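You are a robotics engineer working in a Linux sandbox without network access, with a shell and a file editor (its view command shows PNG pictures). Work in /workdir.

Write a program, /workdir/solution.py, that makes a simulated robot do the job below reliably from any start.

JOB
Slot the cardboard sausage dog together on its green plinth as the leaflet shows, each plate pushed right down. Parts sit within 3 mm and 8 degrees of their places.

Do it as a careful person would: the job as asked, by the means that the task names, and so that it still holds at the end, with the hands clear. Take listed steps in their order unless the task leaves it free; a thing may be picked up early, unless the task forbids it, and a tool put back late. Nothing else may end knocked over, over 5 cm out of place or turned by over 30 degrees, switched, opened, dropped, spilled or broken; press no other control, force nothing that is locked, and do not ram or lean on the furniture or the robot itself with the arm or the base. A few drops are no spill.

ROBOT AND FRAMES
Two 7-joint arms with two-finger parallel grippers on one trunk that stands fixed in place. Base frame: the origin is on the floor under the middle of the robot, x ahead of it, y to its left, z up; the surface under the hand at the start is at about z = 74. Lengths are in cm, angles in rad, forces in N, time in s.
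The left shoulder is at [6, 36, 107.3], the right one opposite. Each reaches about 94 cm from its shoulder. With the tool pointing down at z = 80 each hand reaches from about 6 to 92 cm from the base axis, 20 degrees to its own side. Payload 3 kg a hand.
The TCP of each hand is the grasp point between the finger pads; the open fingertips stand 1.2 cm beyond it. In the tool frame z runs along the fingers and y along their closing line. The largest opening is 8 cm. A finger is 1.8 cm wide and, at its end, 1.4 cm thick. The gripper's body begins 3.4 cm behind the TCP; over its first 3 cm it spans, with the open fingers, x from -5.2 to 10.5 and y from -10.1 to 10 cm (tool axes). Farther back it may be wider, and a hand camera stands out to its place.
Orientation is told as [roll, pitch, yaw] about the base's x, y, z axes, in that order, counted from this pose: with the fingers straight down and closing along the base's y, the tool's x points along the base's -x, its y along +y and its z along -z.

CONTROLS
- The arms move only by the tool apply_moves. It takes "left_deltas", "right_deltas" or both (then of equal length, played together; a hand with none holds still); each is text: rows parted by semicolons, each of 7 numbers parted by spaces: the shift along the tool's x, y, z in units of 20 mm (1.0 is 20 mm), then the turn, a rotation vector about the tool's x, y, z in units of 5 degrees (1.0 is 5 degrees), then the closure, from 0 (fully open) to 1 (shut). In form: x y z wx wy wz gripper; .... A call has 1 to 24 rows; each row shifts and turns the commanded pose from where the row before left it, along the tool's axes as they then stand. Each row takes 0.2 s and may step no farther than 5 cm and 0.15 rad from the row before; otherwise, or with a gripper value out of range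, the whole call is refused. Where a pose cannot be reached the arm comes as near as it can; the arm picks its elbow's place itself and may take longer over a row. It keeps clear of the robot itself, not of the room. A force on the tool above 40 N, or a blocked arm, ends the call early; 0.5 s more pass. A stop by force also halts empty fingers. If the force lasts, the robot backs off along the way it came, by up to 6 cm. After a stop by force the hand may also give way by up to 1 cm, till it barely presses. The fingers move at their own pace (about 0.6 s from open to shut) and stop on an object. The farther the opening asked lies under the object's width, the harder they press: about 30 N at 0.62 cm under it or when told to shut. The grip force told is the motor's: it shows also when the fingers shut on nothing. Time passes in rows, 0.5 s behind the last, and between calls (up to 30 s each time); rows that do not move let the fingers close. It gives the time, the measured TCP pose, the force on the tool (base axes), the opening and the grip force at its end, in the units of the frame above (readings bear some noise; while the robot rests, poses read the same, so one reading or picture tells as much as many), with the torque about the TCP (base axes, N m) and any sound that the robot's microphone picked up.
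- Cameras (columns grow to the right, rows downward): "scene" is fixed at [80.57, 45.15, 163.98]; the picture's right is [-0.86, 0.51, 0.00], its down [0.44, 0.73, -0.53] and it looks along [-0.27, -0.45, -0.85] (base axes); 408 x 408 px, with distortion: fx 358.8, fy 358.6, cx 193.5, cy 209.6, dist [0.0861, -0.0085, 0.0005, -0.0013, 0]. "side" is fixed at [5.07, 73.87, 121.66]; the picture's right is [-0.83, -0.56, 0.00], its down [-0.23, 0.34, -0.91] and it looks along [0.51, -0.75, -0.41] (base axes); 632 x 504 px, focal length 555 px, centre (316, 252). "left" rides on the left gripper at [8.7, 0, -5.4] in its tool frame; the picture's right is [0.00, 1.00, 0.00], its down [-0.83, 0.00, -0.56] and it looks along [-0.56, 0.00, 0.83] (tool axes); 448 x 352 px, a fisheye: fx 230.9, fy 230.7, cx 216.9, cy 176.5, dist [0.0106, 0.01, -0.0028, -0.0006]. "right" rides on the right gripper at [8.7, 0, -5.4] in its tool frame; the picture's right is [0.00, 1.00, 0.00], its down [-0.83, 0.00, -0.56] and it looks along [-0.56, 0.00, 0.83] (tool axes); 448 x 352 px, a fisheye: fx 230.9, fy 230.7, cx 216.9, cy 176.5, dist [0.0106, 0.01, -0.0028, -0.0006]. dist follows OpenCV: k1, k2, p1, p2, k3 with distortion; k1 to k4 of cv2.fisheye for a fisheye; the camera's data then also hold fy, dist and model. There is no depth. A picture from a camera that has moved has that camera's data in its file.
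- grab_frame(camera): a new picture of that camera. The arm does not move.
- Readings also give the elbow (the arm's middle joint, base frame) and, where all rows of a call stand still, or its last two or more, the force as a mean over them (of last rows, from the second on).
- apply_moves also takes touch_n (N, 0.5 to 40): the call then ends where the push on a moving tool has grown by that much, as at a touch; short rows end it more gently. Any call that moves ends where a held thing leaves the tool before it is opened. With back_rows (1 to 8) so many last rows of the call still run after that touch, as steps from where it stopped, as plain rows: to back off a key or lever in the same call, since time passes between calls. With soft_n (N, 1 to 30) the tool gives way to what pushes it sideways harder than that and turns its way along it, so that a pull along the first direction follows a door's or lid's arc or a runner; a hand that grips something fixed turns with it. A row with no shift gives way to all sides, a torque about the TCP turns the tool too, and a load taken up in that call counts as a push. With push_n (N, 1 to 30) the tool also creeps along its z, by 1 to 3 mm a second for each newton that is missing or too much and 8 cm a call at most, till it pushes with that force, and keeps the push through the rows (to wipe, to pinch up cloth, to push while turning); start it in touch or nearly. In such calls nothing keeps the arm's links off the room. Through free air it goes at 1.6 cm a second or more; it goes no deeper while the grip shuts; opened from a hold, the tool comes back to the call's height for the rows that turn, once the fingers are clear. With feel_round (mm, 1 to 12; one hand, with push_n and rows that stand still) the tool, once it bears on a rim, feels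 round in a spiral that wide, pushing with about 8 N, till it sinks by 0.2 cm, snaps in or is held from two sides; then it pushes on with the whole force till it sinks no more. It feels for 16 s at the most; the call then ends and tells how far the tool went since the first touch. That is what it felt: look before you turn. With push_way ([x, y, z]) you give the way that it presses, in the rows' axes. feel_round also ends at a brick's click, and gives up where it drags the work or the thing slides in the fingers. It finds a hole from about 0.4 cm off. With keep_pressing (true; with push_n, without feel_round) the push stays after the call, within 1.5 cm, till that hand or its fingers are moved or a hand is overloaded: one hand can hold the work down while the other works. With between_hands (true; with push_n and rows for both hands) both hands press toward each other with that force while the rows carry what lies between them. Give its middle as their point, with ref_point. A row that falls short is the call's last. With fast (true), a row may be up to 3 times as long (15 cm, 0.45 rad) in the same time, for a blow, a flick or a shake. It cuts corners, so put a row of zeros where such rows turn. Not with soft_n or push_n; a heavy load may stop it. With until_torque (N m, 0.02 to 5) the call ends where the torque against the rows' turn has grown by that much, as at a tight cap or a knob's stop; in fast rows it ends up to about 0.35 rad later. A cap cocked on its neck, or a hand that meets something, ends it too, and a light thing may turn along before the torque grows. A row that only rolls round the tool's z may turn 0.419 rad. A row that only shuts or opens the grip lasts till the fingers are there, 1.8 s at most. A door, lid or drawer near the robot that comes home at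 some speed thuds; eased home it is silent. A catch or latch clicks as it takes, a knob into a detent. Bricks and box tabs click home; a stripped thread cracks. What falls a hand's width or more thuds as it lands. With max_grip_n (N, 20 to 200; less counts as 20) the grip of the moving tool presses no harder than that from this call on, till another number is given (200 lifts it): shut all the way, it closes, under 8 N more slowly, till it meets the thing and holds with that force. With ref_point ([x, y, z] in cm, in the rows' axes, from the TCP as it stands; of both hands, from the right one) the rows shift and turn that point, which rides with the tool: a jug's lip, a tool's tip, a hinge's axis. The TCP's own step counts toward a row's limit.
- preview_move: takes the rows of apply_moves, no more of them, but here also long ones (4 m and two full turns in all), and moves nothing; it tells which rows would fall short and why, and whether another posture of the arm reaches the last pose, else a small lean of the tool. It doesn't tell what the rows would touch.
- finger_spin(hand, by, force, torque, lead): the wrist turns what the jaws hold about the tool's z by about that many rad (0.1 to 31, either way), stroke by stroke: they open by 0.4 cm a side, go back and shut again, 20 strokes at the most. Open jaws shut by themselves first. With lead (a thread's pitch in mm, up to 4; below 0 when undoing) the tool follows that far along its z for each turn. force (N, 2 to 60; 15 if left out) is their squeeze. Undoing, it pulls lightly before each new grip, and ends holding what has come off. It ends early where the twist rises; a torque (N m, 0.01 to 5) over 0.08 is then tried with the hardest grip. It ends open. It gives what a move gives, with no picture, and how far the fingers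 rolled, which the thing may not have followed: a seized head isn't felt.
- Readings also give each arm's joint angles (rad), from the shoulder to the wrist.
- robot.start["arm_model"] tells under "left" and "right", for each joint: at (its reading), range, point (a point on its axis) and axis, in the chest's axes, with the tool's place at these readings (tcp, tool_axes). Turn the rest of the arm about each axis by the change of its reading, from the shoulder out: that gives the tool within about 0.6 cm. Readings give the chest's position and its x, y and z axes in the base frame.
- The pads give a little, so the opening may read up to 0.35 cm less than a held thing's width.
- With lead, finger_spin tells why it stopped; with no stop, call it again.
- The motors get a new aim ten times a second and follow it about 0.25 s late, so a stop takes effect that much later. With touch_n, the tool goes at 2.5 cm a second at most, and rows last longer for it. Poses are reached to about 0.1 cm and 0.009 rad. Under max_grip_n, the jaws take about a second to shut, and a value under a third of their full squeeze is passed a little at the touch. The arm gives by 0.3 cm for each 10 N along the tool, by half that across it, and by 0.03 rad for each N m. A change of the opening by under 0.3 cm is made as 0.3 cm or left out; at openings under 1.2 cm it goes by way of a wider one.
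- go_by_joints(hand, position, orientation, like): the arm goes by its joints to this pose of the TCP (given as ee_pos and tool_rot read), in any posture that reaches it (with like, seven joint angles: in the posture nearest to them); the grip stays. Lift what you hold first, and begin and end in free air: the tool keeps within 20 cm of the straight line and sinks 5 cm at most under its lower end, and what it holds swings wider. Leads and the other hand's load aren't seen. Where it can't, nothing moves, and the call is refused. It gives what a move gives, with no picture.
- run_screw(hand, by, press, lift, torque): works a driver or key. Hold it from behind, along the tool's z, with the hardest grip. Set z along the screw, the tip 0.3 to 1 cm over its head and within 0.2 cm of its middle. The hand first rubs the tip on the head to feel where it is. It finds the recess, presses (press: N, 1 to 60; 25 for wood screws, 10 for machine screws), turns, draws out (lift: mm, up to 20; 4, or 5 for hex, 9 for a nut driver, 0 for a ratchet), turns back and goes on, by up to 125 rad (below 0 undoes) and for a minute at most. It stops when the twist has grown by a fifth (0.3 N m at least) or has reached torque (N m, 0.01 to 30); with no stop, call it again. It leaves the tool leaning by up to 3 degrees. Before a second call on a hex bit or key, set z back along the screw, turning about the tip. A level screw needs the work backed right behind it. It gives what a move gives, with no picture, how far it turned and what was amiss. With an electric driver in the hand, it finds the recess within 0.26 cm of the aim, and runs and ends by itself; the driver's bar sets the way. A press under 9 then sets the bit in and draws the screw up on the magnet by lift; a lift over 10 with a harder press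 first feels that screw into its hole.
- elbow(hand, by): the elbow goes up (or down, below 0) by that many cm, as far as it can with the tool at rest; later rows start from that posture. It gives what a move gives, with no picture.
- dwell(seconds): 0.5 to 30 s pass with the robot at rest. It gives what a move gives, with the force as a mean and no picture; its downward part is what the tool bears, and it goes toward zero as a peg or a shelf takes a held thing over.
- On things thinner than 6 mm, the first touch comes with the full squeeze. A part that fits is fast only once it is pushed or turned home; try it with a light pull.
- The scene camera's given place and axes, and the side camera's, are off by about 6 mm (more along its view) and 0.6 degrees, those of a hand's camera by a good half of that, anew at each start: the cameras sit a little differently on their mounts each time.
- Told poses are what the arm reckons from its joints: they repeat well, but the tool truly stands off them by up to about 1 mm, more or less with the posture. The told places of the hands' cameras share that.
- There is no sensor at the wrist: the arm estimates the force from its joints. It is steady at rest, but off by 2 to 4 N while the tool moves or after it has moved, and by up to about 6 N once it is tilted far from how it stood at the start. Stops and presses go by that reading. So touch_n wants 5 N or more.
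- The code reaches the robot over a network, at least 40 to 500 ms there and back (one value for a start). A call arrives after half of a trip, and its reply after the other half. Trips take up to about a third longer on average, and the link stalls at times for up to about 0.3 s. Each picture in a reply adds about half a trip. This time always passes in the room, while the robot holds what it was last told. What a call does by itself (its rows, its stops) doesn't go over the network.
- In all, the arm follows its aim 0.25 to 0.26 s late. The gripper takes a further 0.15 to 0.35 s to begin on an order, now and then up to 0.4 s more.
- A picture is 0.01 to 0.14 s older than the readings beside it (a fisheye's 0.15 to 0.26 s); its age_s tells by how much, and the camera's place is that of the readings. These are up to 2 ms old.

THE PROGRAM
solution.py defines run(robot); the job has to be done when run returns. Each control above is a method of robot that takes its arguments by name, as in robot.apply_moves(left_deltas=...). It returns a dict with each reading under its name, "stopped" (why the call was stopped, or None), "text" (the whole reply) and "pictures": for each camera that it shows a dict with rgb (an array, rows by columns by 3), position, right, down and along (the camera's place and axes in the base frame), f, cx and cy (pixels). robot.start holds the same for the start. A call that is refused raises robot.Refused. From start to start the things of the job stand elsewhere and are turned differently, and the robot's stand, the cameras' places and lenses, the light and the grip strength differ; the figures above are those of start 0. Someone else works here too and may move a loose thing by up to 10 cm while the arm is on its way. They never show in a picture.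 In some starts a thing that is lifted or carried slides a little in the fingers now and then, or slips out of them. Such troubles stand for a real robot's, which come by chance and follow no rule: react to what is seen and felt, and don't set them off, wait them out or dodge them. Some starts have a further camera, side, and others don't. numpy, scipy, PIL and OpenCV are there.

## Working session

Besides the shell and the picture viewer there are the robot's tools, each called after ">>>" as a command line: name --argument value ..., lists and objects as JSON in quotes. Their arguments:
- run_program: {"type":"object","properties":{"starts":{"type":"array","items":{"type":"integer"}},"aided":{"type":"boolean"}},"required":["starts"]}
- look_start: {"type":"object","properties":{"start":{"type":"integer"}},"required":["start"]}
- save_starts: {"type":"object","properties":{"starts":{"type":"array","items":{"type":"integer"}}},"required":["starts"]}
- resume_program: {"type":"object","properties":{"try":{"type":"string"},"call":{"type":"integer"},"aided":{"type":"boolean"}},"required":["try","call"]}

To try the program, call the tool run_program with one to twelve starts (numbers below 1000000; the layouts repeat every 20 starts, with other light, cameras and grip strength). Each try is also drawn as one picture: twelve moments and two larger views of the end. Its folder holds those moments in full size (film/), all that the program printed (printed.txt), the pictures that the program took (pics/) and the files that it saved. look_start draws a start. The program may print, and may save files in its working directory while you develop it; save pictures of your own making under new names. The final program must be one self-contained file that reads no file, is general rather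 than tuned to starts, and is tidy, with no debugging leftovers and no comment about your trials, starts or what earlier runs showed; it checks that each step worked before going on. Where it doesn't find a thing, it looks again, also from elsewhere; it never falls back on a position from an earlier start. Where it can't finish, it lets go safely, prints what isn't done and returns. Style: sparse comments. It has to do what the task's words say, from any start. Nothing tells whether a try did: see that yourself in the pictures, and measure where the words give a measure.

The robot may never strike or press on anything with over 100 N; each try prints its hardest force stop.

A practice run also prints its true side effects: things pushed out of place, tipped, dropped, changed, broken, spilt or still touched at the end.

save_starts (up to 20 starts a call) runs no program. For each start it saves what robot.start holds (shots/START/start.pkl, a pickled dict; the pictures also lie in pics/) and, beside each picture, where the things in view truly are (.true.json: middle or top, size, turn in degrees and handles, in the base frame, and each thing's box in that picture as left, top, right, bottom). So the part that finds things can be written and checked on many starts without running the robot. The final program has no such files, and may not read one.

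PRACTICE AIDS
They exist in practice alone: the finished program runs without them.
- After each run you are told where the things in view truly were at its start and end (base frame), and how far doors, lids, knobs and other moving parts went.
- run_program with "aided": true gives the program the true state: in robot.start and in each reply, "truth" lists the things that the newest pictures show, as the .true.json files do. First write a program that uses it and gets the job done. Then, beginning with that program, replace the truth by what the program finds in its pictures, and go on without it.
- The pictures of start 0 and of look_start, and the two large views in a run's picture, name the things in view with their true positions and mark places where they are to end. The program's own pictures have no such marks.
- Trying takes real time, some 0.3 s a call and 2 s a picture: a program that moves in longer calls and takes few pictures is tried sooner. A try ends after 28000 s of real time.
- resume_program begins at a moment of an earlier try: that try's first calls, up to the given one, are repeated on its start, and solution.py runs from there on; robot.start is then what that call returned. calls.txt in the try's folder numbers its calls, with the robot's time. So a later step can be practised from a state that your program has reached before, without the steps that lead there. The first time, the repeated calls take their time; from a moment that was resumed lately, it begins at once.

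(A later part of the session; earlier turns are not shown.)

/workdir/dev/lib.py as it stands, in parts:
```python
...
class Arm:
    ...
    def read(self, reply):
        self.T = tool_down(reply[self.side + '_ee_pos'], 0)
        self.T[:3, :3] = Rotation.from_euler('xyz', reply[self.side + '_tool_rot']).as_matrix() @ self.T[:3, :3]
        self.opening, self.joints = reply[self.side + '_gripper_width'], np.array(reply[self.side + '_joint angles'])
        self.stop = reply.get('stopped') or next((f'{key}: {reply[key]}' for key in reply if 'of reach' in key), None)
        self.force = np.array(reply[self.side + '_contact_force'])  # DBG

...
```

>>> run_program --starts '[503,407,414,318,400,404,405,406,410,412]' --aided true

```text
start 503: the program ran to its end; ended at 751 s after 411 calls; force stops 0; side effects: none; picture: runs/045_start503/film.png
truly, at the start (base frame, cm): green plinth middle [63.6, 6.9, 75.3], turned -91.0 degrees; body plate middle [48.7, 9.4, 79.8], turned -91.0 degrees; leg plate middle [70.1, 42.2, 79.4], turned -91.0 degrees; leg plate middle [68.7, -15.8, 79.4], turned -91.0 degrees; red rib middle [62.4, 33.6, 78.2], turned -91.0 degrees; yellow rib middle [55.0, 33.7, 77.9], turned -91.0 degrees; red rib middle [61.1, -24.4, 78.2], turned -91.0 degrees; yellow rib middle [53.7, -24.2, 77.9], turned -91.0 degrees; blue rib middle [46.5, -15.3, 77.7], turned -91.0 degrees; yellow rib middle [46.3, -24.1, 77.9], turned -91.0 degrees; blue rib middle [53.9, -15.4, 77.7], turned -91.0 degrees; green collar middle [62.7, 42.4, 78.4], turned -91.0 degrees; head plate middle [69.8, 33.4, 77.7], turned -91.0 degrees; muzzle plate middle [47.6, 33.9, 77.0], turned -91.0 degrees; nose plate middle [47.9, 42.7, 76.5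], turned -91.0 degrees; ear plate middle [55.3, 42.5, 78.2], turned -91.0 degrees
truly, at the end (base frame, cm): green plinth middle [63.4, 5.9, 75.3], turned -92.0 degrees; body plate middle [63.5, 9.1, 83.4], turned -91.0 degrees; leg plate middle [63.6, 15.6, 79.4], turned -1.0 degrees; leg plate middle [63.2, -3.6, 79.4], turned 178.0 degrees; red rib middle [63.6, 13.2, 81.0], turned -1.0 degrees; yellow rib middle [63.5, 10.8, 81.0], turned -1.0 degrees; red rib middle [63.5, 8.4, 81.0], turned 179.0 degrees; yellow rib middle [63.3, 1.2, 81.0], turned 179.0 degrees; blue rib middle [63.4, 3.6, 81.0], turned 179.0 degrees; yellow rib middle [63.4, 6.0, 81.0], turned 179.0 degrees; blue rib middle [63.2, -1.2, 81.0], turned 179.0 degrees; green collar middle [63.6, 18.0, 82.8], turned -1.0 degrees; head plate middle [63.7, 20.8, 85.9], turned -1.0 degrees; muzzle plate middle [63.8, 23.9, 84.9], turned -1.0 degrees; nose plate middle [63.8, 26.4, 85.2], turned -1.0 degrees; ear plate middle [65.7, 20.7, 86.2], turned -91.0 degrees
DONE 16 411 751 drops 0

start 407: the program ran to its end; ended at 315 s after 188 calls; force stops 1, the hardest at 40 N; side effects: none; picture: runs/045_start407/film.png
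truly, at the start (base frame, cm): green plinth middle [60.8, 9.2, 75.3], turned -92.0 degrees; body plate middle [45.9, 12.0, 79.8], turned -92.0 degrees; leg plate middle [67.9, 44.4, 79.4], turned -92.0 degrees; leg plate middle [65.4, -13.6, 79.4], turned -92.0 degrees; red rib middle [60.1, 35.9, 78.2], turned -92.0 degrees; yellow rib middle [52.7, 36.2, 77.9], turned -92.0 degrees; red rib middle [57.7, -22.1, 78.2], turned -92.0 degrees; yellow rib middle [50.3, -21.7, 77.9], turned -92.0 degrees; blue rib middle [43.3, -12.6, 77.7], turned -92.0 degrees; yellow rib middle [42.9, -21.4, 77.9], turned -92.0 degrees; blue rib middle [50.7, -13.0, 77.7], turned -92.0 degrees; green collar middle [60.5, 44.7, 78.4], turned -92.0 degrees; head plate middle [67.5, 35.6, 77.7], turned -92.0 degrees; muzzle plate middle [45.3, 36.5, 77.0], turned -92.0 degrees; nose plate middle [45.7, 45.3, 76.5], turned -92.0 degrees; ear plate middle [53.1, 45.0, 78.2], turned -92.0 degrees
truly, at the end (base frame, cm): green plinth middle [61.2, 8.3, 75.3], turned -94.0 degrees; body plate middle [61.4, 11.4, 83.4], turned -94.0 degrees; leg plate middle [61.8, 17.9, 79.4], turned -4.0 degrees; leg plate middle [60.6, -1.3, 79.4], turned 176.0 degrees; red rib middle [61.7, 15.5, 81.0], turned -3.0 degrees; yellow rib middle [61.5, 13.1, 81.0], turned -4.0 degrees; red rib middle [57.7, -22.1, 78.2], turned -93.0 degrees; yellow rib middle [50.3, -21.8, 77.9], turned -93.0 degrees; blue rib middle [43.3, -12.6, 77.7], turned -93.0 degrees; yellow rib middle [42.9, -21.4, 77.9], turned -93.0 degrees; blue rib middle [50.7, -13.0, 77.7], turned -93.0 degrees; green collar middle [60.6, 44.6, 78.4], turned -93.0 degrees; head plate middle [67.5, 35.5, 77.7], turned -93.0 degrees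; muzzle plate middle [45.4, 36.5, 77.0], turned -93.0 degrees; nose plate middle [45.8, 45.3, 76.5], turned -93.0 degrees; ear plate middle [53.2, 45.0, 78.2], turned -93.0 degrees
Enough('until') 5 186 315 drops 0

start 414: the program ran to its end; ended at 334 s after 195 calls; force stops 1, the hardest at 40 N; side effects: none; picture: runs/045_start414/film.png
truly, at the start (base frame, cm): green plinth middle [67.4, 8.5, 75.3], turned -87.0 degrees; body plate middle [51.1, 8.0, 79.8], turned -89.0 degrees; leg plate middle [71.1, 41.7, 79.4], turned -89.0 degrees; leg plate middle [72.2, -16.3, 79.4], turned -89.0 degrees; red rib middle [63.9, 32.8, 78.2], turned -89.0 degrees; yellow rib middle [56.5, 32.6, 77.9], turned -89.0 degrees; red rib middle [65.0, -25.2, 78.2], turned -89.0 degrees; yellow rib middle [57.6, -25.4, 77.9], turned -89.0 degrees; blue rib middle [50.0, -16.7, 77.7], turned -89.0 degrees; yellow rib middle [50.2, -25.5, 77.9], turned -89.0 degrees; blue rib middle [57.4, -16.6, 77.7], turned -89.0 degrees; green collar middle [63.7, 41.6, 78.4], turned -89.0 degrees; head plate middle [71.3, 32.9, 77.7], turned -89.0 degrees; muzzle plate middle [49.1, 32.5, 77.0], turned -89.0 degrees; nose plate middle [48.9, 41.3, 76.5], turned -89.0 degrees; ear plate middle [56.3, 41.4, 78.2], turned -89.0 degrees
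truly, at the end (base frame, cm): green plinth middle [66.7, 5.3, 75.3], turned -86.0 degrees; body plate middle [66.6, 8.4, 83.4], turned -87.0 degrees; leg plate middle [66.2, 14.9, 79.4], turned 4.0 degrees; leg plate middle [67.4, -4.2, 79.4], turned -176.0 degrees; red rib middle [66.4, 12.5, 81.0], turned 3.0 degrees; yellow rib middle [66.5, 10.1, 81.0], turned 3.0 degrees; red rib middle [65.1, -25.2, 78.2], turned -89.0 degrees; yellow rib middle [57.7, -25.4, 77.9], turned -89.0 degrees; blue rib middle [50.1, -16.7, 77.7], turned -89.0 degrees; yellow rib middle [50.3, -25.5, 77.9], turned -89.0 degrees; blue rib middle [57.5, -16.6, 77.7], turned -89.0 degrees; green collar middle [63.7, 41.6, 78.4], turned -89.0 degrees; head plate middle [71.3, 32.9, 77.7], turned -89.0 degrees; muzzle plate middle [49.1, 32.5, 77.0], turned -89.0 degrees; nose plate middle [48.9, 41.2, 76.5], turned -89.0 degrees; ear plate middle [56.3, 41.4, 78.2], turned -89.0 degrees
Enough('until') 5 193 334 drops 0

start 318: the program ran to its end; ended at 277 s after 154 calls; force stops 1, the hardest at 40 N; side effects: none; picture: runs/045_start318/film.png
truly, at the start (base frame, cm): green plinth middle [71.2, 11.9, 75.3], turned -106.0 degrees; body plate middle [58.1, 11.4, 79.8], turned -92.0 degrees; leg plate middle [79.8, 44.0, 79.4], turned -92.0 degrees; leg plate middle [77.9, -14.0, 79.4], turned -92.0 degrees; red rib middle [72.1, 35.4, 78.2], turned -92.0 degrees; yellow rib middle [64.7, 35.7, 77.9], turned -92.0 degrees; red rib middle [70.2, -22.5, 78.2], turned -92.0 degrees; yellow rib middle [62.8, -22.3, 77.9], turned -92.0 degrees; blue rib middle [55.7, -13.2, 77.7], turned -92.0 degrees; yellow rib middle [55.4, -22.0, 77.9], turned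 -92.0 degrees; blue rib middle [63.1, -13.5, 77.7], turned -92.0 degrees; green collar middle [72.4, 44.2, 78.4], turned -92.0 degrees; head plate middle [79.5, 35.2, 77.7], turned -92.0 degrees; muzzle plate middle [57.3, 35.9, 77.0], turned -92.0 degrees; nose plate middle [57.6, 44.7, 76.5], turned -92.0 degrees; ear plate middle [65.0, 44.5, 78.2], turned -92.0 degrees
truly, at the end (base frame, cm): green plinth middle [71.2, 8.8, 75.3], turned -106.0 degrees; body plate middle [72.0, 11.8, 83.4], turned -106.0 degrees; leg plate middle [73.8, 18.0, 79.4], turned -16.0 degrees; leg plate middle [68.5, -0.4, 79.4], turned 164.0 degrees; red rib middle [73.2, 15.7, 81.0], turned -16.0 degrees; yellow rib middle [72.5, 13.4, 81.0], turned -16.0 degrees; red rib middle [70.2, -22.5, 78.2], turned -92.0 degrees; yellow rib middle [62.8, -22.3, 77.9], turned -92.0 degrees; blue rib middle [55.7, -13.2, 77.7], turned -92.0 degrees; yellow rib middle [55.4, -22.0, 77.9], turned -92.0 degrees; blue rib middle [63.1, -13.5, 77.7], turned -92.0 degrees; green collar middle [72.5, 44.2, 78.4], turned -92.0 degrees; head plate middle [79.6, 35.1, 77.7], turned -92.0 degrees; muzzle plate middle [57.4, 35.9, 77.0], turned -92.0 degrees; nose plate middle [57.7, 44.7, 76.5], turned -92.0 degrees; ear plate middle [65.1, 44.5, 78.2], turned -92.0 degrees
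Enough('until') 5 154 276 drops 0

start 400: the program ran to its end; ended at 901 s after 421 calls; force stops 0; side effects: none; picture: runs/045_start400/film.png
truly, at the start (base frame, cm): green plinth middle [64.2, 1.5, 75.3], turned -90.0 degrees; body plate middle [49.2, 3.5, 79.8], turned -90.0 degrees; leg plate middle [69.6, 36.9, 79.4], turned -90.0 degrees; leg plate middle [69.9, -21.1, 79.4], turned -90.0 degrees; red rib middle [62.3, 28.1, 78.2], turned -90.0 degrees; yellow rib middle [54.9, 28.0, 77.9], turned -90.0 degrees; red rib middle [62.5, -29.9, 78.2], turned -90.0 degrees; yellow rib middle [55.1, -30.0, 77.9], turned -90.0 degrees; blue rib middle [47.7, -21.2, 77.7], turned -90.0 degrees; yellow rib middle [47.7, -30.0, 77.9], turned -90.0 degrees; blue rib middle [55.1, -21.2, 77.7], turned -90.0 degrees; green collar middle [62.2, 36.9, 78.4], turned -90.0 degrees; head plate middle [69.7, 28.1, 77.7], turned -90.0 degrees; muzzle plate middle [47.5, 28.0, 77.0], turned -90.0 degrees; nose plate middle [47.4, 36.8, 76.5], turned -90.0 degrees; ear plate middle [54.8, 36.8, 78.2], turned -90.0 degrees
truly, at the end (base frame, cm): green plinth middle [64.2, 0.2, 75.3], turned -89.0 degrees; body plate middle [64.2, 3.3, 83.4], turned -90.0 degrees; leg plate middle [64.1, 9.8, 79.4], turned 0.0 degrees; leg plate middle [64.2, -9.4, 79.4], turned -179.0 degrees; red rib middle [64.1, 7.4, 81.0], turned 1.0 degrees; yellow rib middle [64.2, 5.0, 81.0], turned 1.0 degrees; red rib middle [48.3, 4.3, 79.6], turned -91.0 degrees; yellow rib middle [55.2, -30.0, 77.9], turned -90.0 degrees; blue rib middle [47.8, -21.2, 77.7], turned -90.0 degrees; yellow rib middle [47.8, -30.0, 77.9], turned -90.0 degrees; blue rib middle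 [55.2, -21.2, 77.7], turned -90.0 degrees; green collar middle [62.3, 36.9, 78.4], turned -90.0 degrees; head plate middle [69.7, 28.1, 77.7], turned -90.0 degrees; muzzle plate middle [47.5, 28.1, 77.0], turned -90.0 degrees; nose plate middle [47.5, 36.9, 76.5], turned -90.0 degrees; ear plate middle [54.9, 36.9, 78.2], turned -90.0 degrees
Enough('time') 5 421 901 drops 0

start 404: the program ran to its end; ended at 679 s after 289 calls; force stops 0; side effects: none; picture: runs/045_start404/film.png
truly, at the start (base frame, cm): green plinth middle [61.5, 7.3, 75.3], turned 80.0 degrees; body plate middle [47.2, 4.4, 79.8], turned -91.0 degrees; leg plate middle [68.2, 37.4, 79.4], turned -91.0 degrees; leg plate middle [67.5, -20.6, 79.4], turned -91.0 degrees; red rib middle [60.7, 28.7, 78.2], turned -91.0 degrees; yellow rib middle [53.3, 28.8, 77.9], turned -91.0 degrees; red rib middle [60.0, -29.3, 78.2], turned -91.0 degrees; yellow rib middle [52.6, -29.2, 77.9], turned -91.0 degrees; blue rib middle [45.3, -20.3, 77.7], turned -91.0 degrees; yellow rib middle [45.2, -29.1, 77.9], turned -91.0 degrees; blue rib middle [52.7, -20.4, 77.7], turned -91.0 degrees; green collar middle [60.8, 37.5, 78.4], turned -91.0 degrees; head plate middle [68.1, 28.6, 77.7], turned -91.0 degrees; muzzle plate middle [45.9, 28.9, 77.0], turned -91.0 degrees; nose plate middle [46.0, 37.7, 76.5], turned -91.0 degrees; ear plate middle [53.4, 37.6, 78.2], turned -91.0 degrees
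truly, at the end (base frame, cm): green plinth middle [61.8, 0.2, 75.3], turned 48.0 degrees; body plate middle [63.8, 2.6, 83.4], turned -132.0 degrees; leg plate middle [68.2, 7.4, 79.4], turned -42.0 degrees; leg plate middle [55.4, -6.9, 79.4], turned 138.0 degrees; red rib middle [66.5, 5.6, 81.0], turned -42.0 degrees; yellow rib middle [64.9, 3.8, 81.0], turned -42.0 degrees; red rib middle [60.7, -1.9, 76.2], turned -64.0 degrees; yellow rib middle [52.6, -29.2, 77.9], turned -91.0 degrees; blue rib middle [45.3, -20.3, 77.7], turned -91.0 degrees; yellow rib middle [45.2, -29.1, 77.9], turned -91.0 degrees; blue rib middle [52.7, -20.4, 77.7], turned -91.0 degrees; green collar middle [60.9, 37.5, 78.4], turned -91.0 degrees; head plate middle [68.1, 28.6, 77.7], turned -91.0 degrees; muzzle plate middle [45.9, 28.9, 77.0], turned -91.0 degrees; nose plate middle [46.0, 37.7, 76.5], turned -91.0 degrees; ear plate middle [53.5, 37.6, 78.2], turned -91.0 degrees
Enough('stuck') 5 289 678 drops 0

start 405: the program ran to its end; ended at 944 s after 381 calls; force stops 0; side effects: none; picture: runs/045_start405/film.png
truly, at the start (base frame, cm): green plinth middle [70.6, 5.3, 75.3], turned -89.0 degrees; body plate middle [55.5, 7.2, 79.8], turned -89.0 degrees; leg plate middle [75.5, 40.8, 79.4], turned -89.0 degrees; leg plate middle [76.6, -17.2, 79.4], turned -89.0 degrees; red rib middle [68.3, 31.9, 78.2], turned -89.0 degrees; yellow rib middle [60.9, 31.8, 77.9], turned -89.0 degrees; red rib middle [69.3, -26.1, 78.2], turned -89.0 degrees; yellow rib middle [61.9, -26.2, 77.9], turned -89.0 degrees; blue rib middle [54.4, -17.6, 77.7], turned -89.0 degrees; yellow rib middle [54.5, -26.4, 77.9], turned -89.0 degrees; blue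 rib middle [61.8, -17.4, 77.7], turned -89.0 degrees; green collar middle [68.1, 40.7, 78.4], turned -89.0 degrees; head plate middle [75.7, 32.0, 77.7], turned -89.0 degrees; muzzle plate middle [53.5, 31.6, 77.0], turned -89.0 degrees; nose plate middle [53.3, 40.4, 76.5], turned -89.0 degrees; ear plate middle [60.7, 40.6, 78.2], turned -89.0 degrees
truly, at the end (base frame, cm): green plinth middle [64.4, 19.2, 75.3], turned -18.0 degrees; body plate middle [61.5, 20.1, 83.4], turned -17.0 degrees; leg plate middle [55.3, 22.0, 79.4], turned 72.0 degrees; leg plate middle [73.6, 16.3, 79.4], turned -108.0 degrees; red rib middle [57.6, 21.3, 81.0], turned 72.0 degrees; yellow rib middle [59.8, 20.6, 81.0], turned 72.0 degrees; red rib middle [66.4, 18.7, 76.2], turned 44.0 degrees; yellow rib middle [62.0, -26.2, 77.9], turned -89.0 degrees; blue rib middle [54.4, -17.5, 77.7], turned -89.0 degrees; yellow rib middle [54.6, -26.3, 77.9], turned -89.0 degrees; blue rib middle [61.8, -17.4, 77.7], turned -89.0 degrees; green collar middle [68.2, 40.7, 78.4], turned -89.0 degrees; head plate middle [75.7, 32.0, 77.7], turned -89.0 degrees; muzzle plate middle [53.5, 31.6, 77.0], turned -89.0 degrees; nose plate middle [53.4, 40.4, 76.5], turned -89.0 degrees; ear plate middle [60.8, 40.5, 78.2], turned -89.0 degrees
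Enough('time') 5 381 944 drops 0

start 406: the program ran to its end; ended at 940 s after 381 calls; force stops 0; side effects: none; picture: runs/045_start406/film.png
truly, at the start (base frame, cm): green plinth middle [61.0, -4.3, 75.3], turned -52.0 degrees; body plate middle [45.7, 0.4, 79.8], turned -88.0 degrees; leg plate middle [64.8, 34.6, 79.4], turned -88.0 degrees; leg plate middle [67.3, -23.4, 79.4], turned -88.0 degrees; red rib middle [57.8, 25.5, 78.2], turned -88.0 degrees; yellow rib middle [50.4, 25.2, 77.9], turned -88.0 degrees; red rib middle [60.3, -32.5, 78.2], turned -88.0 degrees; yellow rib middle [52.9, -32.8, 77.9], turned -88.0 degrees; blue rib middle [45.1, -24.3, 77.7], turned -88.0 degrees; yellow rib middle [45.5, -33.1, 77.9], turned -88.0 degrees; blue rib middle [52.5, -24.0, 77.7], turned -88.0 degrees; green collar middle [57.5, 34.3, 78.4], turned -88.0 degrees; head plate middle [65.2, 25.8, 77.7], turned -88.0 degrees; muzzle plate middle [43.0, 24.9, 77.0], turned -88.0 degrees; nose plate middle [42.7, 33.6, 76.5], turned -88.0 degrees; ear plate middle [50.1, 34.0, 78.2], turned -88.0 degrees
truly, at the end (base frame, cm): green plinth middle [60.9, -4.3, 75.3], turned -52.0 degrees; body plate middle [59.0, -1.9, 83.4], turned -52.0 degrees; leg plate middle [55.0, 3.2, 79.4], turned 38.0 degrees; leg plate middle [66.8, -12.0, 79.4], turned -142.0 degrees; red rib middle [56.5, 1.3, 81.0], turned 38.0 degrees; yellow rib middle [50.4, 25.2, 77.9], turned -88.0 degrees; red rib middle [59.5, -2.2, 76.2], turned -152.0 degrees; yellow rib middle [52.9, -32.8, 77.9], turned -88.0 degrees; blue rib middle [45.2, -24.3, 77.7], turned -88.0 degrees; yellow rib middle [58.0, -0.6, 81.0], turned -145.0 degrees;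 blue rib middle [52.5, -24.0, 77.7], turned -88.0 degrees; green collar middle [57.5, 34.3, 78.4], turned -88.0 degrees; head plate middle [65.2, 25.8, 77.7], turned -88.0 degrees; muzzle plate middle [43.0, 24.9, 77.0], turned -88.0 degrees; nose plate middle [42.7, 33.6, 76.5], turned -88.0 degrees; ear plate middle [50.1, 34.0, 78.2], turned -88.0 degrees
Enough('time') 5 381 940 drops 0

start 410: the program ran to its end; ended at 791 s after 382 calls; force stops 0; side effects: none; picture: runs/045_start410/film.png
truly, at the start (base frame, cm): green plinth middle [69.3, -1.3, 75.3], turned -103.0 degrees; body plate middle [52.8, 3.2, 79.8], turned -85.0 degrees; leg plate middle [70.2, 38.2, 79.4], turned -85.0 degrees; leg plate middle [75.6, -19.5, 79.4], turned -85.0 degrees; red rib middle [63.6, 28.8, 78.2], turned -85.0 degrees; yellow rib middle [56.3, 28.1, 77.9], turned -85.0 degrees; red rib middle [69.0, -28.9, 78.2], turned -85.0 degrees; yellow rib middle [61.6, -29.6, 77.9], turned -85.0 degrees; blue rib middle [53.4, -21.6, 77.7], turned -85.0 degrees; yellow rib middle [54.3, -30.3, 77.9], turned -85.0 degrees; blue rib middle [60.8, -20.9, 77.7], turned -85.0 degrees; green collar middle [62.8, 37.6, 78.4], turned -85.0 degrees; head plate middle [71.0, 29.5, 77.7], turned -85.0 degrees; muzzle plate middle [48.9, 27.4, 77.0], turned -85.0 degrees; nose plate middle [48.1, 36.2, 76.5], turned -85.0 degrees; ear plate middle [55.4, 36.9, 78.2], turned -85.0 degrees
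truly, at the end (base frame, cm): green plinth middle [60.2, 11.3, 75.3], turned -29.0 degrees; body plate middle [57.5, 12.7, 83.4], turned -29.0 degrees; leg plate middle [51.8, 15.9, 79.4], turned 61.0 degrees; leg plate middle [68.6, 6.6, 79.4], turned -119.0 degrees; red rib middle [53.9, 14.7, 81.0], turned 61.0 degrees; yellow rib middle [56.0, 13.6, 81.0], turned 61.0 degrees; red rib middle [63.5, 7.8, 76.2], turned -82.0 degrees; yellow rib middle [61.7, -29.6, 77.9], turned -85.0 degrees; blue rib middle [53.5, -21.6, 77.7], turned -85.0 degrees; yellow rib middle [54.3, -30.3, 77.9], turned -85.0 degrees; blue rib middle [60.8, -20.9, 77.7], turned -85.0 degrees; green collar middle [62.8, 37.5, 78.4], turned -85.0 degrees; head plate middle [71.0, 29.5, 77.7], turned -85.0 degrees; muzzle plate middle [48.9, 27.4, 77.0], turned -85.0 degrees; nose plate middle [48.1, 36.2, 76.5], turned -85.0 degrees; ear plate middle [55.4, 36.9, 78.2], turned -85.0 degrees
Enough('stuck') 5 382 791 drops 0

start 412: the program ran to its end; ended at 910 s after 453 calls; force stops 0; side effects: none; picture: runs/045_start412/film.png
truly, at the start (base frame, cm): green plinth middle [64.8, 9.7, 75.3], turned -80.0 degrees; body plate middle [51.4, 10.9, 79.8], turned -90.0 degrees; leg plate middle [71.7, 44.4, 79.4], turned -90.0 degrees; leg plate middle [72.2, -13.6, 79.4], turned -90.0 degrees; red rib middle [64.4, 35.5, 78.2], turned -90.0 degrees; yellow rib middle [57.0, 35.5, 77.9], turned -90.0 degrees; red rib middle [64.9, -22.5, 78.2], turned -90.0 degrees; yellow rib middle [57.5, -22.5, 77.9], turned -90.0 degrees; blue rib middle [50.0, -13.8, 77.7], turned -90.0 degrees; yellow rib middle [50.1, -22.6, 77.9], turned -90.0 degrees; blue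 rib middle [57.4, -13.7, 77.7], turned -90.0 degrees; green collar middle [64.3, 44.3, 78.4], turned -90.0 degrees; head plate middle [71.8, 35.6, 77.7], turned -90.0 degrees; muzzle plate middle [49.6, 35.4, 77.0], turned -90.0 degrees; nose plate middle [49.5, 44.2, 76.5], turned -90.0 degrees; ear plate middle [56.9, 44.3, 78.2], turned -90.0 degrees
truly, at the end (base frame, cm): green plinth middle [65.3, 8.2, 75.3], turned -81.0 degrees; body plate middle [64.9, 11.3, 83.4], turned -81.0 degrees; leg plate middle [63.8, 17.7, 79.4], turned 9.0 degrees; leg plate middle [66.8, -1.3, 79.4], turned -171.0 degrees; red rib middle [64.2, 15.3, 81.0], turned 9.0 degrees; yellow rib middle [64.6, 13.0, 81.0], turned 9.0 degrees; red rib middle [51.4, 3.9, 78.4], turned -89.0 degrees; yellow rib middle [57.5, -22.6, 77.9], turned -90.0 degrees; blue rib middle [50.1, -13.8, 77.7], turned -90.0 degrees; yellow rib middle [50.1, -22.6, 77.9], turned -90.0 degrees; blue rib middle [57.5, -13.8, 77.7], turned -90.0 degrees; green collar middle [64.4, 44.3, 78.4], turned -90.0 degrees; head plate middle [71.8, 35.5, 77.7], turned -90.0 degrees; muzzle plate middle [49.6, 35.4, 77.0], turned -90.0 degrees; nose plate middle [49.6, 44.2, 76.5], turned -90.0 degrees; ear plate middle [57.0, 44.2, 78.2], turned -90.0 degrees
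Enough('time') 5 453 910 drops 0
```

```bash
cd /workdir; for k in 503 407 414 318; do echo == $k; grep "first survey\|shoved\|room\|SETBACK\|cal \|BUG\|parts\|measure plinth\|follow" runs/045_start$k/log.txt | cut -c1-200 | head -24; done
```

```text
== 503
[18 23s] cal 0.99 [ 0.04 -0.1  -0.65 -0.   -0.   -0.  ] [63.58  6.93 76.  ]
[33 46s] cal 0.99 [-0.18 -0.33  0.29  0.    0.    0.  ] [63.58  6.96 76.01]
[34 49s] 16 parts []
[44 75s]   measure plinth 0.99 [ 0.04  0.02 -0.04] [-0.    0.02  0.14]
[47 82s] room 4.86 0.0 -1.0 0.0 5.86
[51 90s]   measure plinth 0.98 [ 0.01 -0.1   0.  ] [-0.    0.    0.05]
[73 131s]   measure plinth 0.97 [-0.07 -0.05  0.04] [-0.   -0.03  0.01]
[98 175s]   measure plinth 0.95 [ 0.08 -0.17 -0.04] [ 0.    0.03 -0.19]
== 407
[18 22s] cal 0.99 [-0.3   0.01  0.02  0.   -0.   -0.  ] [60.82  9.25 75.96]
[33 42s] cal 0.99 [ 0.22  0.25  0.75 -0.   -0.    0.  ] [60.84  9.24 75.94]
[34 46s] 16 parts []
[41 64s] shoved [ 5.93 -1.7   0.75] -94.0
[59 88s] cal 0.99 [-0.29 -0.02 -0.01  0.   -0.   -0.  ] [61.32  9.5  75.97]
[74 108s] cal 1.0 [ 0.21  0.25  0.78 -0.   -0.    0.01] [61.35  9.48 75.92]
[75 112s] 16 parts []
[87 138s]   measure plinth 0.96 [ 0.02 -0.06 -0.03] [-0.01  0.03  0.02]
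[90 144s] room 4.65 0.0 -1.25 0.0 5.9
[94 152s]   measure plinth 0.96 [-0.06 -0.06  0.03] [ 0.01 -0.   -0.37]
[115 190s]   measure plinth 0.98 [-0.03  0.02  0.01] [-0.   -0.04  0.34]
[139 230s]   measure plinth 0.98 [ 0.03 -0.05  0.03] [ 0.01  0.04 -0.31]
== 414
[18 22s] cal 1.0 [ 0.06  0.09 -0.52  0.01 -0.    0.01] [67.46  8.56 75.97]
[33 44s] cal 0.98 [ 0.23 -0.14 -0.02  0.01  0.01  0.01] [67.51  8.58 76.  ]
[34 48s] 16 parts []
[41 66s] shoved [ 5.97 -0.55  0.72] -87.0
[59 91s] cal 1.0 [ 0.06  0.07 -0.59  0.01 -0.    0.01] [66.82  7.75 76.04]
[74 113s] cal 0.99 [ 0.22 -0.14 -0.05  0.01  0.01  0.01] [66.91  7.78 75.99]
[75 117s] 16 parts []
[87 144s]   measure plinth 0.97 [-0.01 -0.12  0.02] [-0.    0.01 -0.14]
[90 150s] room 3.37 0.0 -2.5 0.0 5.87
[94 158s]   measure plinth 1.0 [-0.12 -0.   -0.02] [0.   0.   0.16]
[117 199s]   measure plinth 0.95 [0.03 0.   0.  ] [-0.   -0.04  0.42]
[141 241s]   measure plinth 0.98 [ 0.05 -0.02 -0.01] [-0.    0.05 -0.47]
== 318
[18 23s] cal 0.98 [ 0.31 -0.12 -0.66  0.01 -0.   -0.  ] [71.24 11.97 75.95]
[33 45s] cal 0.98 [-0.18  0.21 -0.48  0.    0.    0.  ] [71.28 11.96 75.95]
[34 49s] 16 parts []
[41 65s] shoved [3.36 1.01 0.75] -106.0
[55 90s]   measure plinth 0.98 [ 0.01 -0.03  0.02] [-0.   -0.    0.22]
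[57 96s] room 2.52 0.0 -3.25 0.0 5.77
[61 104s]   measure plinth 0.97 [-0.09 -0.04  0.01] [ 0.01  0.01 -0.01]
[85 148s]   measure plinth 0.99 [ 0.02  0.04 -0.01] [-0.   -0.02 -0.14]
[107 189s]   measure plinth 0.96 [ 0.04 -0.13  0.01] [-0.    0.02 -0.14]
```

```bash
cd /workdir; for k in 400 412 404; do echo == $k; grep  "grip \|down \|SETBACK\|nudge\|step aside\|rescue\|shut \|lay flat\|BUG\|handed\|found" runs/045_start$k/log.txt | tail -34 | cut -c1-190; done
```

```text
== 400
[184 336s] rescue left red rib 0.57 [66.85  3.68 76.29] [ 0.04 -1.   -0.02] [ 0.01 -0.02  1.  ]
[184 336s] step aside -21.15 -0.1 [ 0. -0.  0.] 45.0
[207 384s] rescue left red rib 0.54 [64.24  5.33 76.17] [ 0.59 -0.81  0.04] [-0.03  0.02  1.  ]
[208 384s]   grip left red rib edges [65.14  6.29 77.57] [-0.49 -0.47 -0.73] 0.77 7.61 [0. 7. 0.]
[213 397s]   down 0.03 None
[216 403s] SETBACK the fingers missed the red rib [61.81  7.52 76.34]
[227 426s] found red rib [62.03  3.34 76.27] [ 0.17 -0.99  0.02] [-0.01 -0.02 -1.  ]
[232 442s] rescue left red rib 0.78 [62.08  3.33 76.24] [ 0.17 -0.99 -0.  ] [ 0.01  0.   -1.  ]
[233 442s] nudge left red rib  [62.08  3.33 76.24] [1.06 1.06 0.  ] [58.07 -0.68 77.6 ] [ 0.56  0.56 -0.61] 3.93
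[238 486s]   nudged False 0 [-0.02 -0.    0.01] None [0.9 1.8 1.7]
[249 507s] found red rib [62.49  3.78 76.36] [ 0.16 -0.99 -0.04] [-0.07  0.03 -1.  ]
[253 521s] rescue left red rib 0.4 [62.27  3.73 76.41] [ 0.12 -0.99  0.03] [-0.06 -0.03 -1.  ]
[254 521s] nudge left red rib drag [62.49  3.78 76.36] [2.12 2.12 0.  ] [64.23  5.52 78.19] [-0.48 -0.48 -0.73] 0.79
[259 559s]   nudged True -0.35 [-0.03 -0.08 -0.37] None [-0.3 -0.3 -1.9]
[270 581s] found red rib [64.05  5.41 76.3 ] [ 0.14 -0.99 -0.01] [-0.02 -0.01  1.  ]
[274 596s] rescue left red rib 0.53 [64.    5.39 76.34] [ 0.14 -0.99 -0.03] [ 0.01 -0.03  1.  ]
[275 596s]   grip left red rib edges [64.23  5.56 77.6 ] [-0.54 -0.42 -0.73] 0.66 7.45 [0. 7. 0.]
[280 610s]   down 0.11 None
[281 612s]   shut 6.72
[285 624s] lay flat [52.68 27.38 75.97] [ 0.  0. -1.] -0.52 2.69
[301 656s] found red rib [52.37 27.4  76.24] [-0.85 -0.53 -0.03] [ 0.03  0.01 -1.  ]
[367 788s] rescue left red rib 0.85 [52.32 27.43 76.3 ] [-0.85 -0.53 -0.02] [ 0.02  0.02 -1.  ]
[368 788s]   grip left red rib sides [52.27 27.51 77.32] [ 0.  0. -1.] 3.7 7.2 [1.5 0.  0. ]
[374 800s]   down 0.1 None
[375 803s]   shut 5.72
[376 804s] SETBACK the red rib slipped out of the fingers [53.8  27.54 77.66]
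[377 805s] SETBACK the left arm was stopped: stopped in row 1 (left hand): the held thing left the tool; the commanded pose is no None
[387 823s] found red rib [53.95 27.56 76.23] [-0.86 -0.51 -0.02] [ 0.02  0.   -1.  ]
[392 837s] rescue left red rib 0.88 [53.85 27.55 76.19] [-0.85 -0.52 -0.02] [ 0.02 -0.   -1.  ]
[393 837s]   grip left red rib sides [53.79 27.64 77.19] [ 0.  0. -1.] 3.69 7.21 [0. 0. 0.]
[400 850s]   down -0.04 None
[401 852s]   shut 5.72
[409 875s]   handed 0.38 5.72 [-1.2 -2.3  3.1] [ 0.1 -0.8 -0.8]
[416 891s] SETBACK the red rib slipped out of the fingers [48.37  4.33 84.02]
== 412
[214 366s] rescue left red rib 0.95 [63.3  16.45 76.12] [ 0.79 -0.61  0.01] [ 0.01 -0.   -1.  ]
[215 366s] nudge left red rib drag [63.3  16.45 76.12] [0. 5. 0.] [63.49 19.02 77.89] [-0.4  -0.69 -0.61] 1.05
[220 391s]   nudged True -0.11 [-0.09  0.05 -0.15] None [-0.8 -1.3  0.4]
[231 413s] found red rib [63.11 16.7  76.37] [ 0.8  -0.6  -0.04] [ 0.05 -0.01  1.  ]
[236 429s] rescue left red rib 0.87 [63.08 16.68 76.17] [ 0.8  -0.6   0.01] [-0.01  0.01  1.  ]
[237 429s] nudge left red rib drag [63.08 16.68 76.17] [2.6 1.5 0. ] [65.14 18.09 77.95] [-0.4  -0.69 -0.61] 1.05
[242 459s]   nudged True -0.17 [-0.05 -0.06 -0.16] None [-1.6  0.  -0.9]
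[253 482s] found red rib [63.18 16.71 76.32] [ 0.8  -0.6  -0.01] [0.02 0.01 1.  ]
[258 496s] rescue left red rib 0.94 [63.19 16.67 76.23] [ 0.8  -0.6  -0.01] [ 0.   -0.01  1.  ]
[259 496s]   grip left red rib edges [64.2  18.01 77.49] [-0.48 -0.64 -0.61] 0.93 7.6 [1.5 2.6 0. ]
[265 511s]   down 0.13 None
[268 517s] SETBACK the fingers missed the red rib [60.63 18.59 76.25]
[279 539s] found red rib [62.27 14.62 76.38] [ 0.6  -0.8  -0.01] [-0.02 -0.03  1.  ]
[283 554s] rescue left red rib 0.89 [62.31 14.59 76.18] [ 0.58 -0.81  0.02] [-0.02  0.01  1.  ]
[284 554s] nudge left red rib drag [62.31 14.59 76.18] [-5.   -8.66  0.  ] [61.11 12.51 78.01] [ 0.34  0.59 -0.73] 4.19
[289 579s]   nudged True -0.18 [-0.1  -0.12 -0.15] None [2.9 0.3 1.3]
[300 598s] found red rib [61.21 12.67 76.33] [ 0.6  -0.8   0.01] [0.04 0.04 1.  ]
[305 614s] rescue left red rib 0.79 [61.22 12.6  76.22] [ 0.57 -0.82 -0.02] [ 0.01 -0.01  1.  ]
[306 614s]   grip left red rib edges [60.98 12.31 77.44] [ 0.51  0.61 -0.61] 4.01 7.37 [-1.5 -2.6  0. ]
[314 630s]   down 0.09 None
[315 632s]   shut 6.3
[319 643s] lay flat [56.34 34.87 75.98] [ 0.  0. -1.] 4.19 2.44
[335 673s] found red rib [56.22 35.29 76.17] [ 0.88 -0.48  0.  ] [ 0.  0. -1.]
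[383 769s] rescue left red rib 0.91 [56.23 35.29 76.12] [ 0.86 -0.51  0.04] [ 0.04 -0.01 -1.  ]
[384 769s]   grip left red rib edges [55.96 35.22 77.26] [ 0.21  0.05 -0.98] 0.25 7.97 [0. 0. 0.]
[392 781s]   down -0.12 None
[393 783s]   shut 6.61
[396 790s] lay flat [48.91 24.32 74.58] [ 0.  0. -1.] 4.71 5.08
[412 822s] found red rib [48.9  24.43 74.91] [-0.69 -0.72 -0.03] [-0.02 -0.02  1.  ]
[416 836s] rescue left red rib 0.84 [48.87 24.4  74.87] [-0.71 -0.7  -0.03] [-0.02 -0.03  1.  ]
[417 836s]   grip left red rib sides [48.93 24.33 75.87] [ 0.  0. -1.] 3.92 7.2 [0. 0. 0.]
[425 849s]   down 0.03 None
[426 850s]   shut 5.71
[435 872s]   handed 0.38 5.71 [ 0.2 -3.4  1.1] [ 0.6 -0.6  1.7]
== 404
[175 310s] SETBACK no red rib is to be had None
[185 327s] found red rib [62.84  0.59 76.14] [-0.48 -0.88  0.02] [-0.   -0.02 -1.  ]
[190 342s] rescue left red rib 0.86 [62.92  0.62 76.11] [-0.45 -0.89 -0.02] [ 0.02  0.01 -1.  ]
[192 348s]   grip right red rib edges [64.17 -0.01 77.4 ] [-0.47  0.24 -0.85] -0.47 7.61 [3. 0. 0.]
[197 359s]   down -0.19 None
[200 366s] SETBACK the fingers missed the red rib [64.37  3.48 76.16]
[212 390s] found red rib [60.7   0.83 76.24] [-0.76 -0.65 -0.01] [ 0.02 -0.   -1.  ]
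[217 406s] rescue left red rib 0.88 [60.68  0.82 76.45] [-0.72 -0.69 -0.04] [ 0.13 -0.08 -0.99]
[217 406s] step aside -13.99 -0.3 [ 0. -3.  0.] -15.0
[238 451s] rescue right red rib 0.76 [60.71 -1.87 76.4 ] [-0.91 -0.42 -0.01] [ 0.03 -0.04 -1.  ]
[239 451s] nudge right red rib  [60.71 -1.87 76.4 ] [-1.06  1.06  0.  ] [64.5  -5.67 77.62] [-0.48  0.48 -0.73] -0.79
[244 495s]   nudged False 0 [-0.   -0.07  0.05] None [ 2.6 -1.   1.5]
[255 518s] found red rib [60.29 -1.41 76.33] [-0.9  -0.44 -0.03] [ 0.04 -0.02 -1.  ]
[259 532s] rescue right red rib 0.87 [60.26 -1.4  76.32] [-0.9  -0.43 -0.03] [ 0.05 -0.02 -1.  ]
[260 532s] nudge right red rib  [60.26 -1.4  76.32] [ 1.06 -1.06  0.  ] [56.37  2.49 77.57] [ 0.56 -0.56 -0.61] 2.36
[265 569s]   nudged False 0 [-0.02 -0.03  0.01] None [-1.4  1.7  4.7]
[276 591s] found red rib [60.71 -1.84 76.29] [-0.9  -0.44 -0.01] [ 0.   -0.03  1.  ]
[281 607s] rescue right red rib 0.82 [60.73 -1.85 76.36] [-0.9  -0.44 -0.02] [-0.03  0.    1.  ]
[281 607s] SETBACK no red rib is to be had None
[285 642s] rescue right red rib 0.85 [60.79 -1.84 76.26] [-0.89 -0.46 -0.03] [-0.03 -0.01  1.  ]
[285 642s] SETBACK no red rib is to be had None
[289 678s] rescue right red rib 0.84 [60.79 -1.86 76.24] [-0.89 -0.46 -0.04] [-0.04 -0.    1.  ]
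[289 678s] SETBACK no red rib is to be had None
```

```bash
cd /workdir; for k in 405 406 410; do echo == $k; grep  "grip \|down \|SETBACK\|nudge\|step aside\|rescue\|shut \|lay flat\|BUG\|handed" runs/045_start$k/log.txt | tail -34 | cut -c1-190; done
```

```text
== 405
[172 306s] SETBACK no red rib is to be had None
[187 338s] rescue left red rib 0.72 [73.4   4.68 76.23] [ 0.05 -1.   -0.04] [-0.02  0.04 -1.  ]
[187 338s] step aside -26.67 -5.11 [-6.  9.  0.] 30.0
[210 386s] rescue left red rib 0.7 [66.76 14.55 76.07] [ 0.45 -0.89  0.03] [ 0.02 -0.02 -1.  ]
[210 386s] step aside -4.12 -0.6 [0. 6. 0.] 45.0
[232 434s] rescue left red rib 0.96 [65.54 21.94 76.1 ] [ 0.94 -0.35  0.01] [ 0.01 -0.01 -1.  ]
[233 434s]   grip left red rib edges [66.03 23.25 77.4 ] [-0.18 -0.49 -0.85] 1.22 7.6 [1.5 2.6 0. ]
[239 448s]   down -0.02 None
[242 453s] SETBACK the fingers missed the red rib [62.54 23.04 76.07]
[258 493s] rescue left red rib 0.87 [65.58 19.64 76.06] [ 0.78 -0.63  0.01] [-0.  0.  1.]
[259 493s] nudge left red rib drag [65.58 19.64 76.06] [0.39 1.45 0.  ] [66.24 22.09 77.84] [-0.21 -0.77 -0.61] 1.31
[264 528s]   nudged True -0.12 [-0.    0.09 -0.22] None [-1.8 -5.7  2.4]
[280 569s] rescue left red rib 0.92 [65.58 19.69 76.12] [ 0.78 -0.62  0.03] [-0.02  0.02  1.  ]
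[281 569s] nudge left red rib drag [65.58 19.69 76.12] [-0.39  1.45  0.  ] [65.08 22.26 77.89] [-0.21 -0.77 -0.61] 1.31
[286 607s]   nudged True -0.17 [-0.04 -0.05 -0.15] None [-1.3 -5.4  4.8]
[302 647s] rescue left red rib 0.89 [65.47 19.94 76.  ] [ 0.76 -0.65  0.05] [ 0.04 -0.03 -1.  ]
[303 647s] nudge left red rib  [65.47 19.94 76.  ] [-0.39  1.45  0.  ] [64.79 14.03 77.54] [ 0.21  0.77 -0.61] 4.45
[308 689s]   nudged True -0.04 [-0.07 -0.   -0.07] None [ 2.2 -1.5 -2.8]
[324 726s] rescue left red rib 0.85 [65.54 20.01 75.86] [ 0.76 -0.65  0.06] [ 0.05 -0.04 -1.  ]
[324 726s] SETBACK no red rib is to be had None
[328 735s] rescue left red rib 0.82 [65.39 19.93 76.21] [ 0.81 -0.58 -0.03] [-0.01  0.03 -1.  ]
[329 735s] nudge left red rib  [65.39 19.93 76.21] [ 0.39 -1.45  0.  ] [64.07 25.32 77.6 ] [-0.18 -0.66 -0.73] 1.31
[334 776s]   nudged False 0 [-0.01  0.07 -0.02] None [-2.7  0.2  4.4]
[350 815s] rescue left red rib 0.89 [65.71 19.03 76.08] [ 0.77 -0.63  0.01] [ 0.01 -0.   -1.  ]
[351 815s] nudge left red rib  [65.71 19.03 76.08] [-0.39  1.45  0.  ] [67.   13.49 77.54] [ 0.21  0.77 -0.61] 4.45
[356 856s]   nudged True -0.03 [-0.05 -0.03  0.02] None [ 3.3 -3.1 -0.9]
[372 893s] rescue left red rib 0.88 [65.51 19.9  76.07] [ 0.77 -0.64  0.02] [ 0.02 -0.01 -1.  ]
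[373 893s] nudge left red rib  [65.51 19.9  76.07] [ 1.3  -0.75  0.  ] [62.12 24.44 77.6 ] [-0.34 -0.59 -0.73] 1.05
[378 935s]   nudged True -0.08 [ 0.03  0.   -0.1 ] None [-2.4 -1.5 -0.5]
== 406
[168 296s] SETBACK no red rib is to be had None
[184 330s] rescue right red rib 0.78 [57.46 -4.49 76.24] [-0.63  0.78 -0.02] [ 0.01 -0.02 -1.  ]
[186 335s]   grip left red rib edges [56.37 -5.37 77.53] [ 0.41  0.33 -0.85] 3.82 7.61 [-4.33 -2.5   0.  ]
[192 346s]   down -0.0 None
[195 354s] SETBACK the fingers missed the red rib [59.48 -6.97 76.29]
[212 396s] rescue right red rib 0.77 [58.3  -2.39 76.3 ] [-0.45  0.89 -0.01] [-0.01  0.01  1.  ]
[217 408s] nudge left red rib drag [58.3  -2.39 76.3 ] [-1.5 -2.6  0. ] [56.86 -4.51 78.07] [ 0.69  0.4  -0.61] 3.67
[222 426s]   nudged True -0.28 [-0.08  0.09 -0.29] None [-1.  -1.   0.4]
[238 466s] rescue right red rib 0.74 [58.26 -2.47 76.31] [-0.47  0.88 -0.01] [-0.    0.01  1.  ]
[250 479s] nudge right red rib drag [58.26 -2.47 76.31] [-1.3  -0.75  0.  ] [56.17 -3.68 78.08] [ 0.69  0.4  -0.61] 3.67
[255 520s]   nudged True -0.29 [-0.01 -0.02 -0.27] None [-2.7  0.2  0.5]
[270 558s] rescue right red rib 0.78 [58.26 -2.46 76.25] [-0.47  0.89  0.01] [-0.01  0.01 -1.  ]
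[285 570s] nudge left red rib  [58.26 -2.46 76.25] [1.45 0.39 0.  ] [53.22 -3.92 77.65] [ 0.48  0.48 -0.73] 3.93
[290 607s]   nudged False 0 [-0.01 -0.13  0.13] None [-3.5 -4.   2.4]
[307 648s] rescue right red rib 0.69 [59.09 -2.21 76.57] [-0.49  0.87  0.09] [-0.06 -0.13  0.99]
[318 661s] SETBACK no red rib is to be had None
[322 700s] rescue right red rib 0.86 [59.19 -2.32 76.39] [-0.47  0.88 -0.02] [-0.04 -0.    1.  ]
[333 734s] SETBACK no red rib is to be had None
[337 764s] rescue right red rib 0.83 [59.19 -2.17 76.42] [-0.46  0.89  0.01] [-0.08 -0.06  1.  ]
[344 802s] nudge left red rib  [59.19 -2.17 76.42] [0.  1.5 0. ] [56.86 -7.63 77.59] [ 0.69  0.4  -0.61] 3.67
[349 830s]   nudged False 0 [ 0.05 -0.07  0.18] None [-0.5 -2.3  1. ]
[366 871s] rescue right red rib 0.67 [59.17 -2.18 76.44] [-0.48  0.88  0.04] [-0.09 -0.09  0.99]
[372 900s] nudge left red rib  [59.17 -2.18 76.44] [ 1.45 -0.39  0.  ] [53.64 -2.97 77.65] [ 0.48  0.48 -0.73] 3.93
[377 928s]   nudged True -0.05 [-0.03  0.03  0.  ] None [-1.1 -1.5  2.3]
== 410
[175 285s] SETBACK no red rib is to be had None
[190 316s] rescue right red rib 0.73 [66.29 -1.98 76.3 ] [-0.28 -0.96 -0.  ] [ 0.01  0.   -1.  ]
[191 316s]   grip right red rib edges [64.82 -1.55 77.6 ] [ 0.65 -0.19 -0.73] 2.86 7.6 [-3.  0.  0.]
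[199 332s]   down 0.08 None
[202 338s] SETBACK the fingers missed the red rib [67.19  1.09 76.31]
[219 377s] rescue right red rib 0.77 [68.85 -2.24 76.41] [ 0.4  -0.91  0.09] [ 0.16 -0.03 -0.99]
[219 377s] step aside -23.79 -3.07 [-6.  9.  0.] 60.0
[245 432s] rescue left red rib 0.72 [65.41  7.03 76.21] [ 1.   -0.1  -0.02] [-0.02  0.01 -1.  ]
[245 432s] step aside -2.69 -0.42 [-3.  3.  0.] 15.0
[268 477s] rescue left red rib 0.83 [62.8   9.82 76.32] [0.99 0.14 0.02] [ 0.01  0.05 -1.  ]
[272 477s] nudge left red rib drag [62.8   9.82 76.32] [-1.5 -2.6  0. ] [61.49  7.56 78.09] [ 0.4   0.69 -0.61] 4.19
[277 510s]   nudged True -0.29 [-0.1  -0.03 -0.34] None [-0.3  0.2  2. ]
[278 513s] SETBACK the left arm was stopped: left hand out of reach, approached as far as the arm can: row 10 (row 10: the arm wo None
[298 553s] rescue left red rib 0.83 [62.78  9.83 76.37] [0.99 0.13 0.01] [-0.   -0.05  1.  ]
[301 553s] nudge left red rib drag [62.78  9.83 76.37] [2.5  4.33 0.  ] [64.08 12.1  78.15] [-0.4  -0.69 -0.61] 1.05
[306 580s]   nudged True -0.37 [-0.11 -0.01 -0.38] None [-0.5 -0.2  0. ]
[322 618s] rescue left red rib 0.94 [62.76  9.9  76.39] [0.99 0.14 0.  ] [ 0.   -0.04  1.  ]
[326 618s] nudge left red rib drag [62.76  9.9  76.39] [-0. -3.  0.] [62.57  7.57 78.16] [ 0.4   0.69 -0.61] 4.19
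[331 652s]   nudged True -0.35 [-0.07  0.01 -0.29] None [0.6 1.1 2.1]
[332 655s] SETBACK the left arm was stopped: left hand out of reach, approached as far as the arm can: row 11 (row 11: the arm wo None
[352 692s] rescue left red rib 0.84 [62.79  9.6  76.3 ] [0.99 0.13 0.01] [-0.01 -0.04  1.  ]
[353 692s] nudge left red rib  [62.79  9.6  76.3 ] [-0.75 -1.3   0.  ] [65.63 14.51 77.62] [-0.4  -0.69 -0.61] 1.05
[358 726s]   nudged False 0 [ 0.14 -0.12  0.2 ] None [ 0.5 -0.6  2.7]
[373 762s] rescue left red rib 0.85 [62.5   9.11 76.39] [0.99 0.14 0.01] [-0.   -0.07  1.  ]
[376 762s] nudge left red rib drag [62.5   9.11 76.39] [ 2.5  -4.33  0.  ] [63.38  6.93 78.16] [ 0.4   0.69 -0.61] 4.19
[381 789s]   nudged True -0.36 [-0.11  0.04 -0.4 ] None [-0.3  1.3  1.9]
[382 791s] SETBACK the left arm was stopped: left hand out of reach, approached as far as the arm can: row 11 (row 11: the arm wo None
```

```bash
cd /workdir; python3 - <<'E'
import glob,re,numpy as np
num=lambda s:[np.array([float(x) for x in m.split()]) for m in re.findall(r'\[([-\d\. e]+)\]',s)]
rows=[]
for f in sorted(glob.glob('runs/0[234]*/log.txt')):
    L=open(f).read().split('\n'); c=None
    for i,l in enumerate(L):
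        if ' rescue ' in l and len(num(l))>=3: c=num(l)[0]; n=num(l)[2]
        if '  grip ' in l and (' edges ' in l or ' sides ' in l) and c is not None:
            try: p,z=num(l)[:2]; h=float(l.split(']')[3].split()[0])
            except Exception: continue
            if abs(n[2])<0.95: continue
            tip=p+1.25*z; lean=np.arccos(min(1,-z[2])); ax=-np.array([np.cos(h),np.sin(h),0])
            s=np.sign(z@ax) if lean>0.05 else 1
            off=(tip-c)@ax-(min(lean,0.62)*s if lean>0.3 else 0)
            nxt=' '.join(L[i+1:i+5]); out='missed' if 'missed' in nxt else 'notdown' if 'get down' in nxt else 'slip' if 'slipped' in nxt and 'chaos' not in nxt else 'ok'
            rows.append((lean>0.3,round(abs(off),1),out,l.split()[4],f[5:-8]))
from collections import Counter
for lean in (False,True):
    for lo,hi in ((0,.35),(.35,.95),(.95,1.6),(1.6,2.3),(2.3,99)):
        r=[x for x in rows if x[0]==lean and lo<=x[1]<hi]
        print('leaning' if lean else 'upright',lo,hi,dict(Counter(x[2] for x in r)),[(x[3],x[2]) for x in r] if lo>.9 and len(r)<14 else '')
E
sed -n 35,42p runs/045_start407/calls.txt; grep -n "^\[3[5-9] \|^\[4[01] " runs/045_start407/log.txt | cut -c1-200
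```

```text
upright 0 0.35 {'ok': 61, 'missed': 1, 'slip': 4} 
upright 0.35 0.95 {'ok': 2} 
upright 0.95 1.6 {'ok': 2, 'missed': 4} [('ear', 'ok'), ('leg', 'ok'), ('leg', 'missed'), ('leg', 'missed'), ('leg', 'missed'), ('leg', 'missed')]
upright 1.6 2.3 {'ok': 1} [('leg', 'ok')]
upright 2.3 99 {'slip': 1} [('leg', 'slip')]
leaning 0 0.35 {'ok': 4, 'missed': 2} 
leaning 0.35 0.95 {'notdown': 1} 
leaning 0.95 1.6 {'missed': 6} [('red', 'missed'), ('red', 'missed'), ('red', 'missed'), ('red', 'missed'), ('red', 'missed'), ('red', 'missed')]
leaning 1.6 2.3 {'missed': 17} 
leaning 2.3 99 {'missed': 3, 'ok': 1} [('leg', 'missed'), ('leg', 'ok'), ('red', 'missed'), ('red', 'missed')]
35 54.4 s apply_moves
36 55.6 s apply_moves
37 57.2 s apply_moves
38 59.0 s apply_moves
39 61.2 s apply_moves
40 63.6 s apply_moves
41 63.7 s grab_frame
42 64.9 s dwell
6:[37 57s]   press 0.05 [-1.5  2.8  8.8]
7:[40 64s]    joints left [ 0.09 -0.15 -0.22  2.54 -0.05  0.74 -0.91]
8:[41 64s] shoved [ 5.93 -1.7   0.75] -94.0
```

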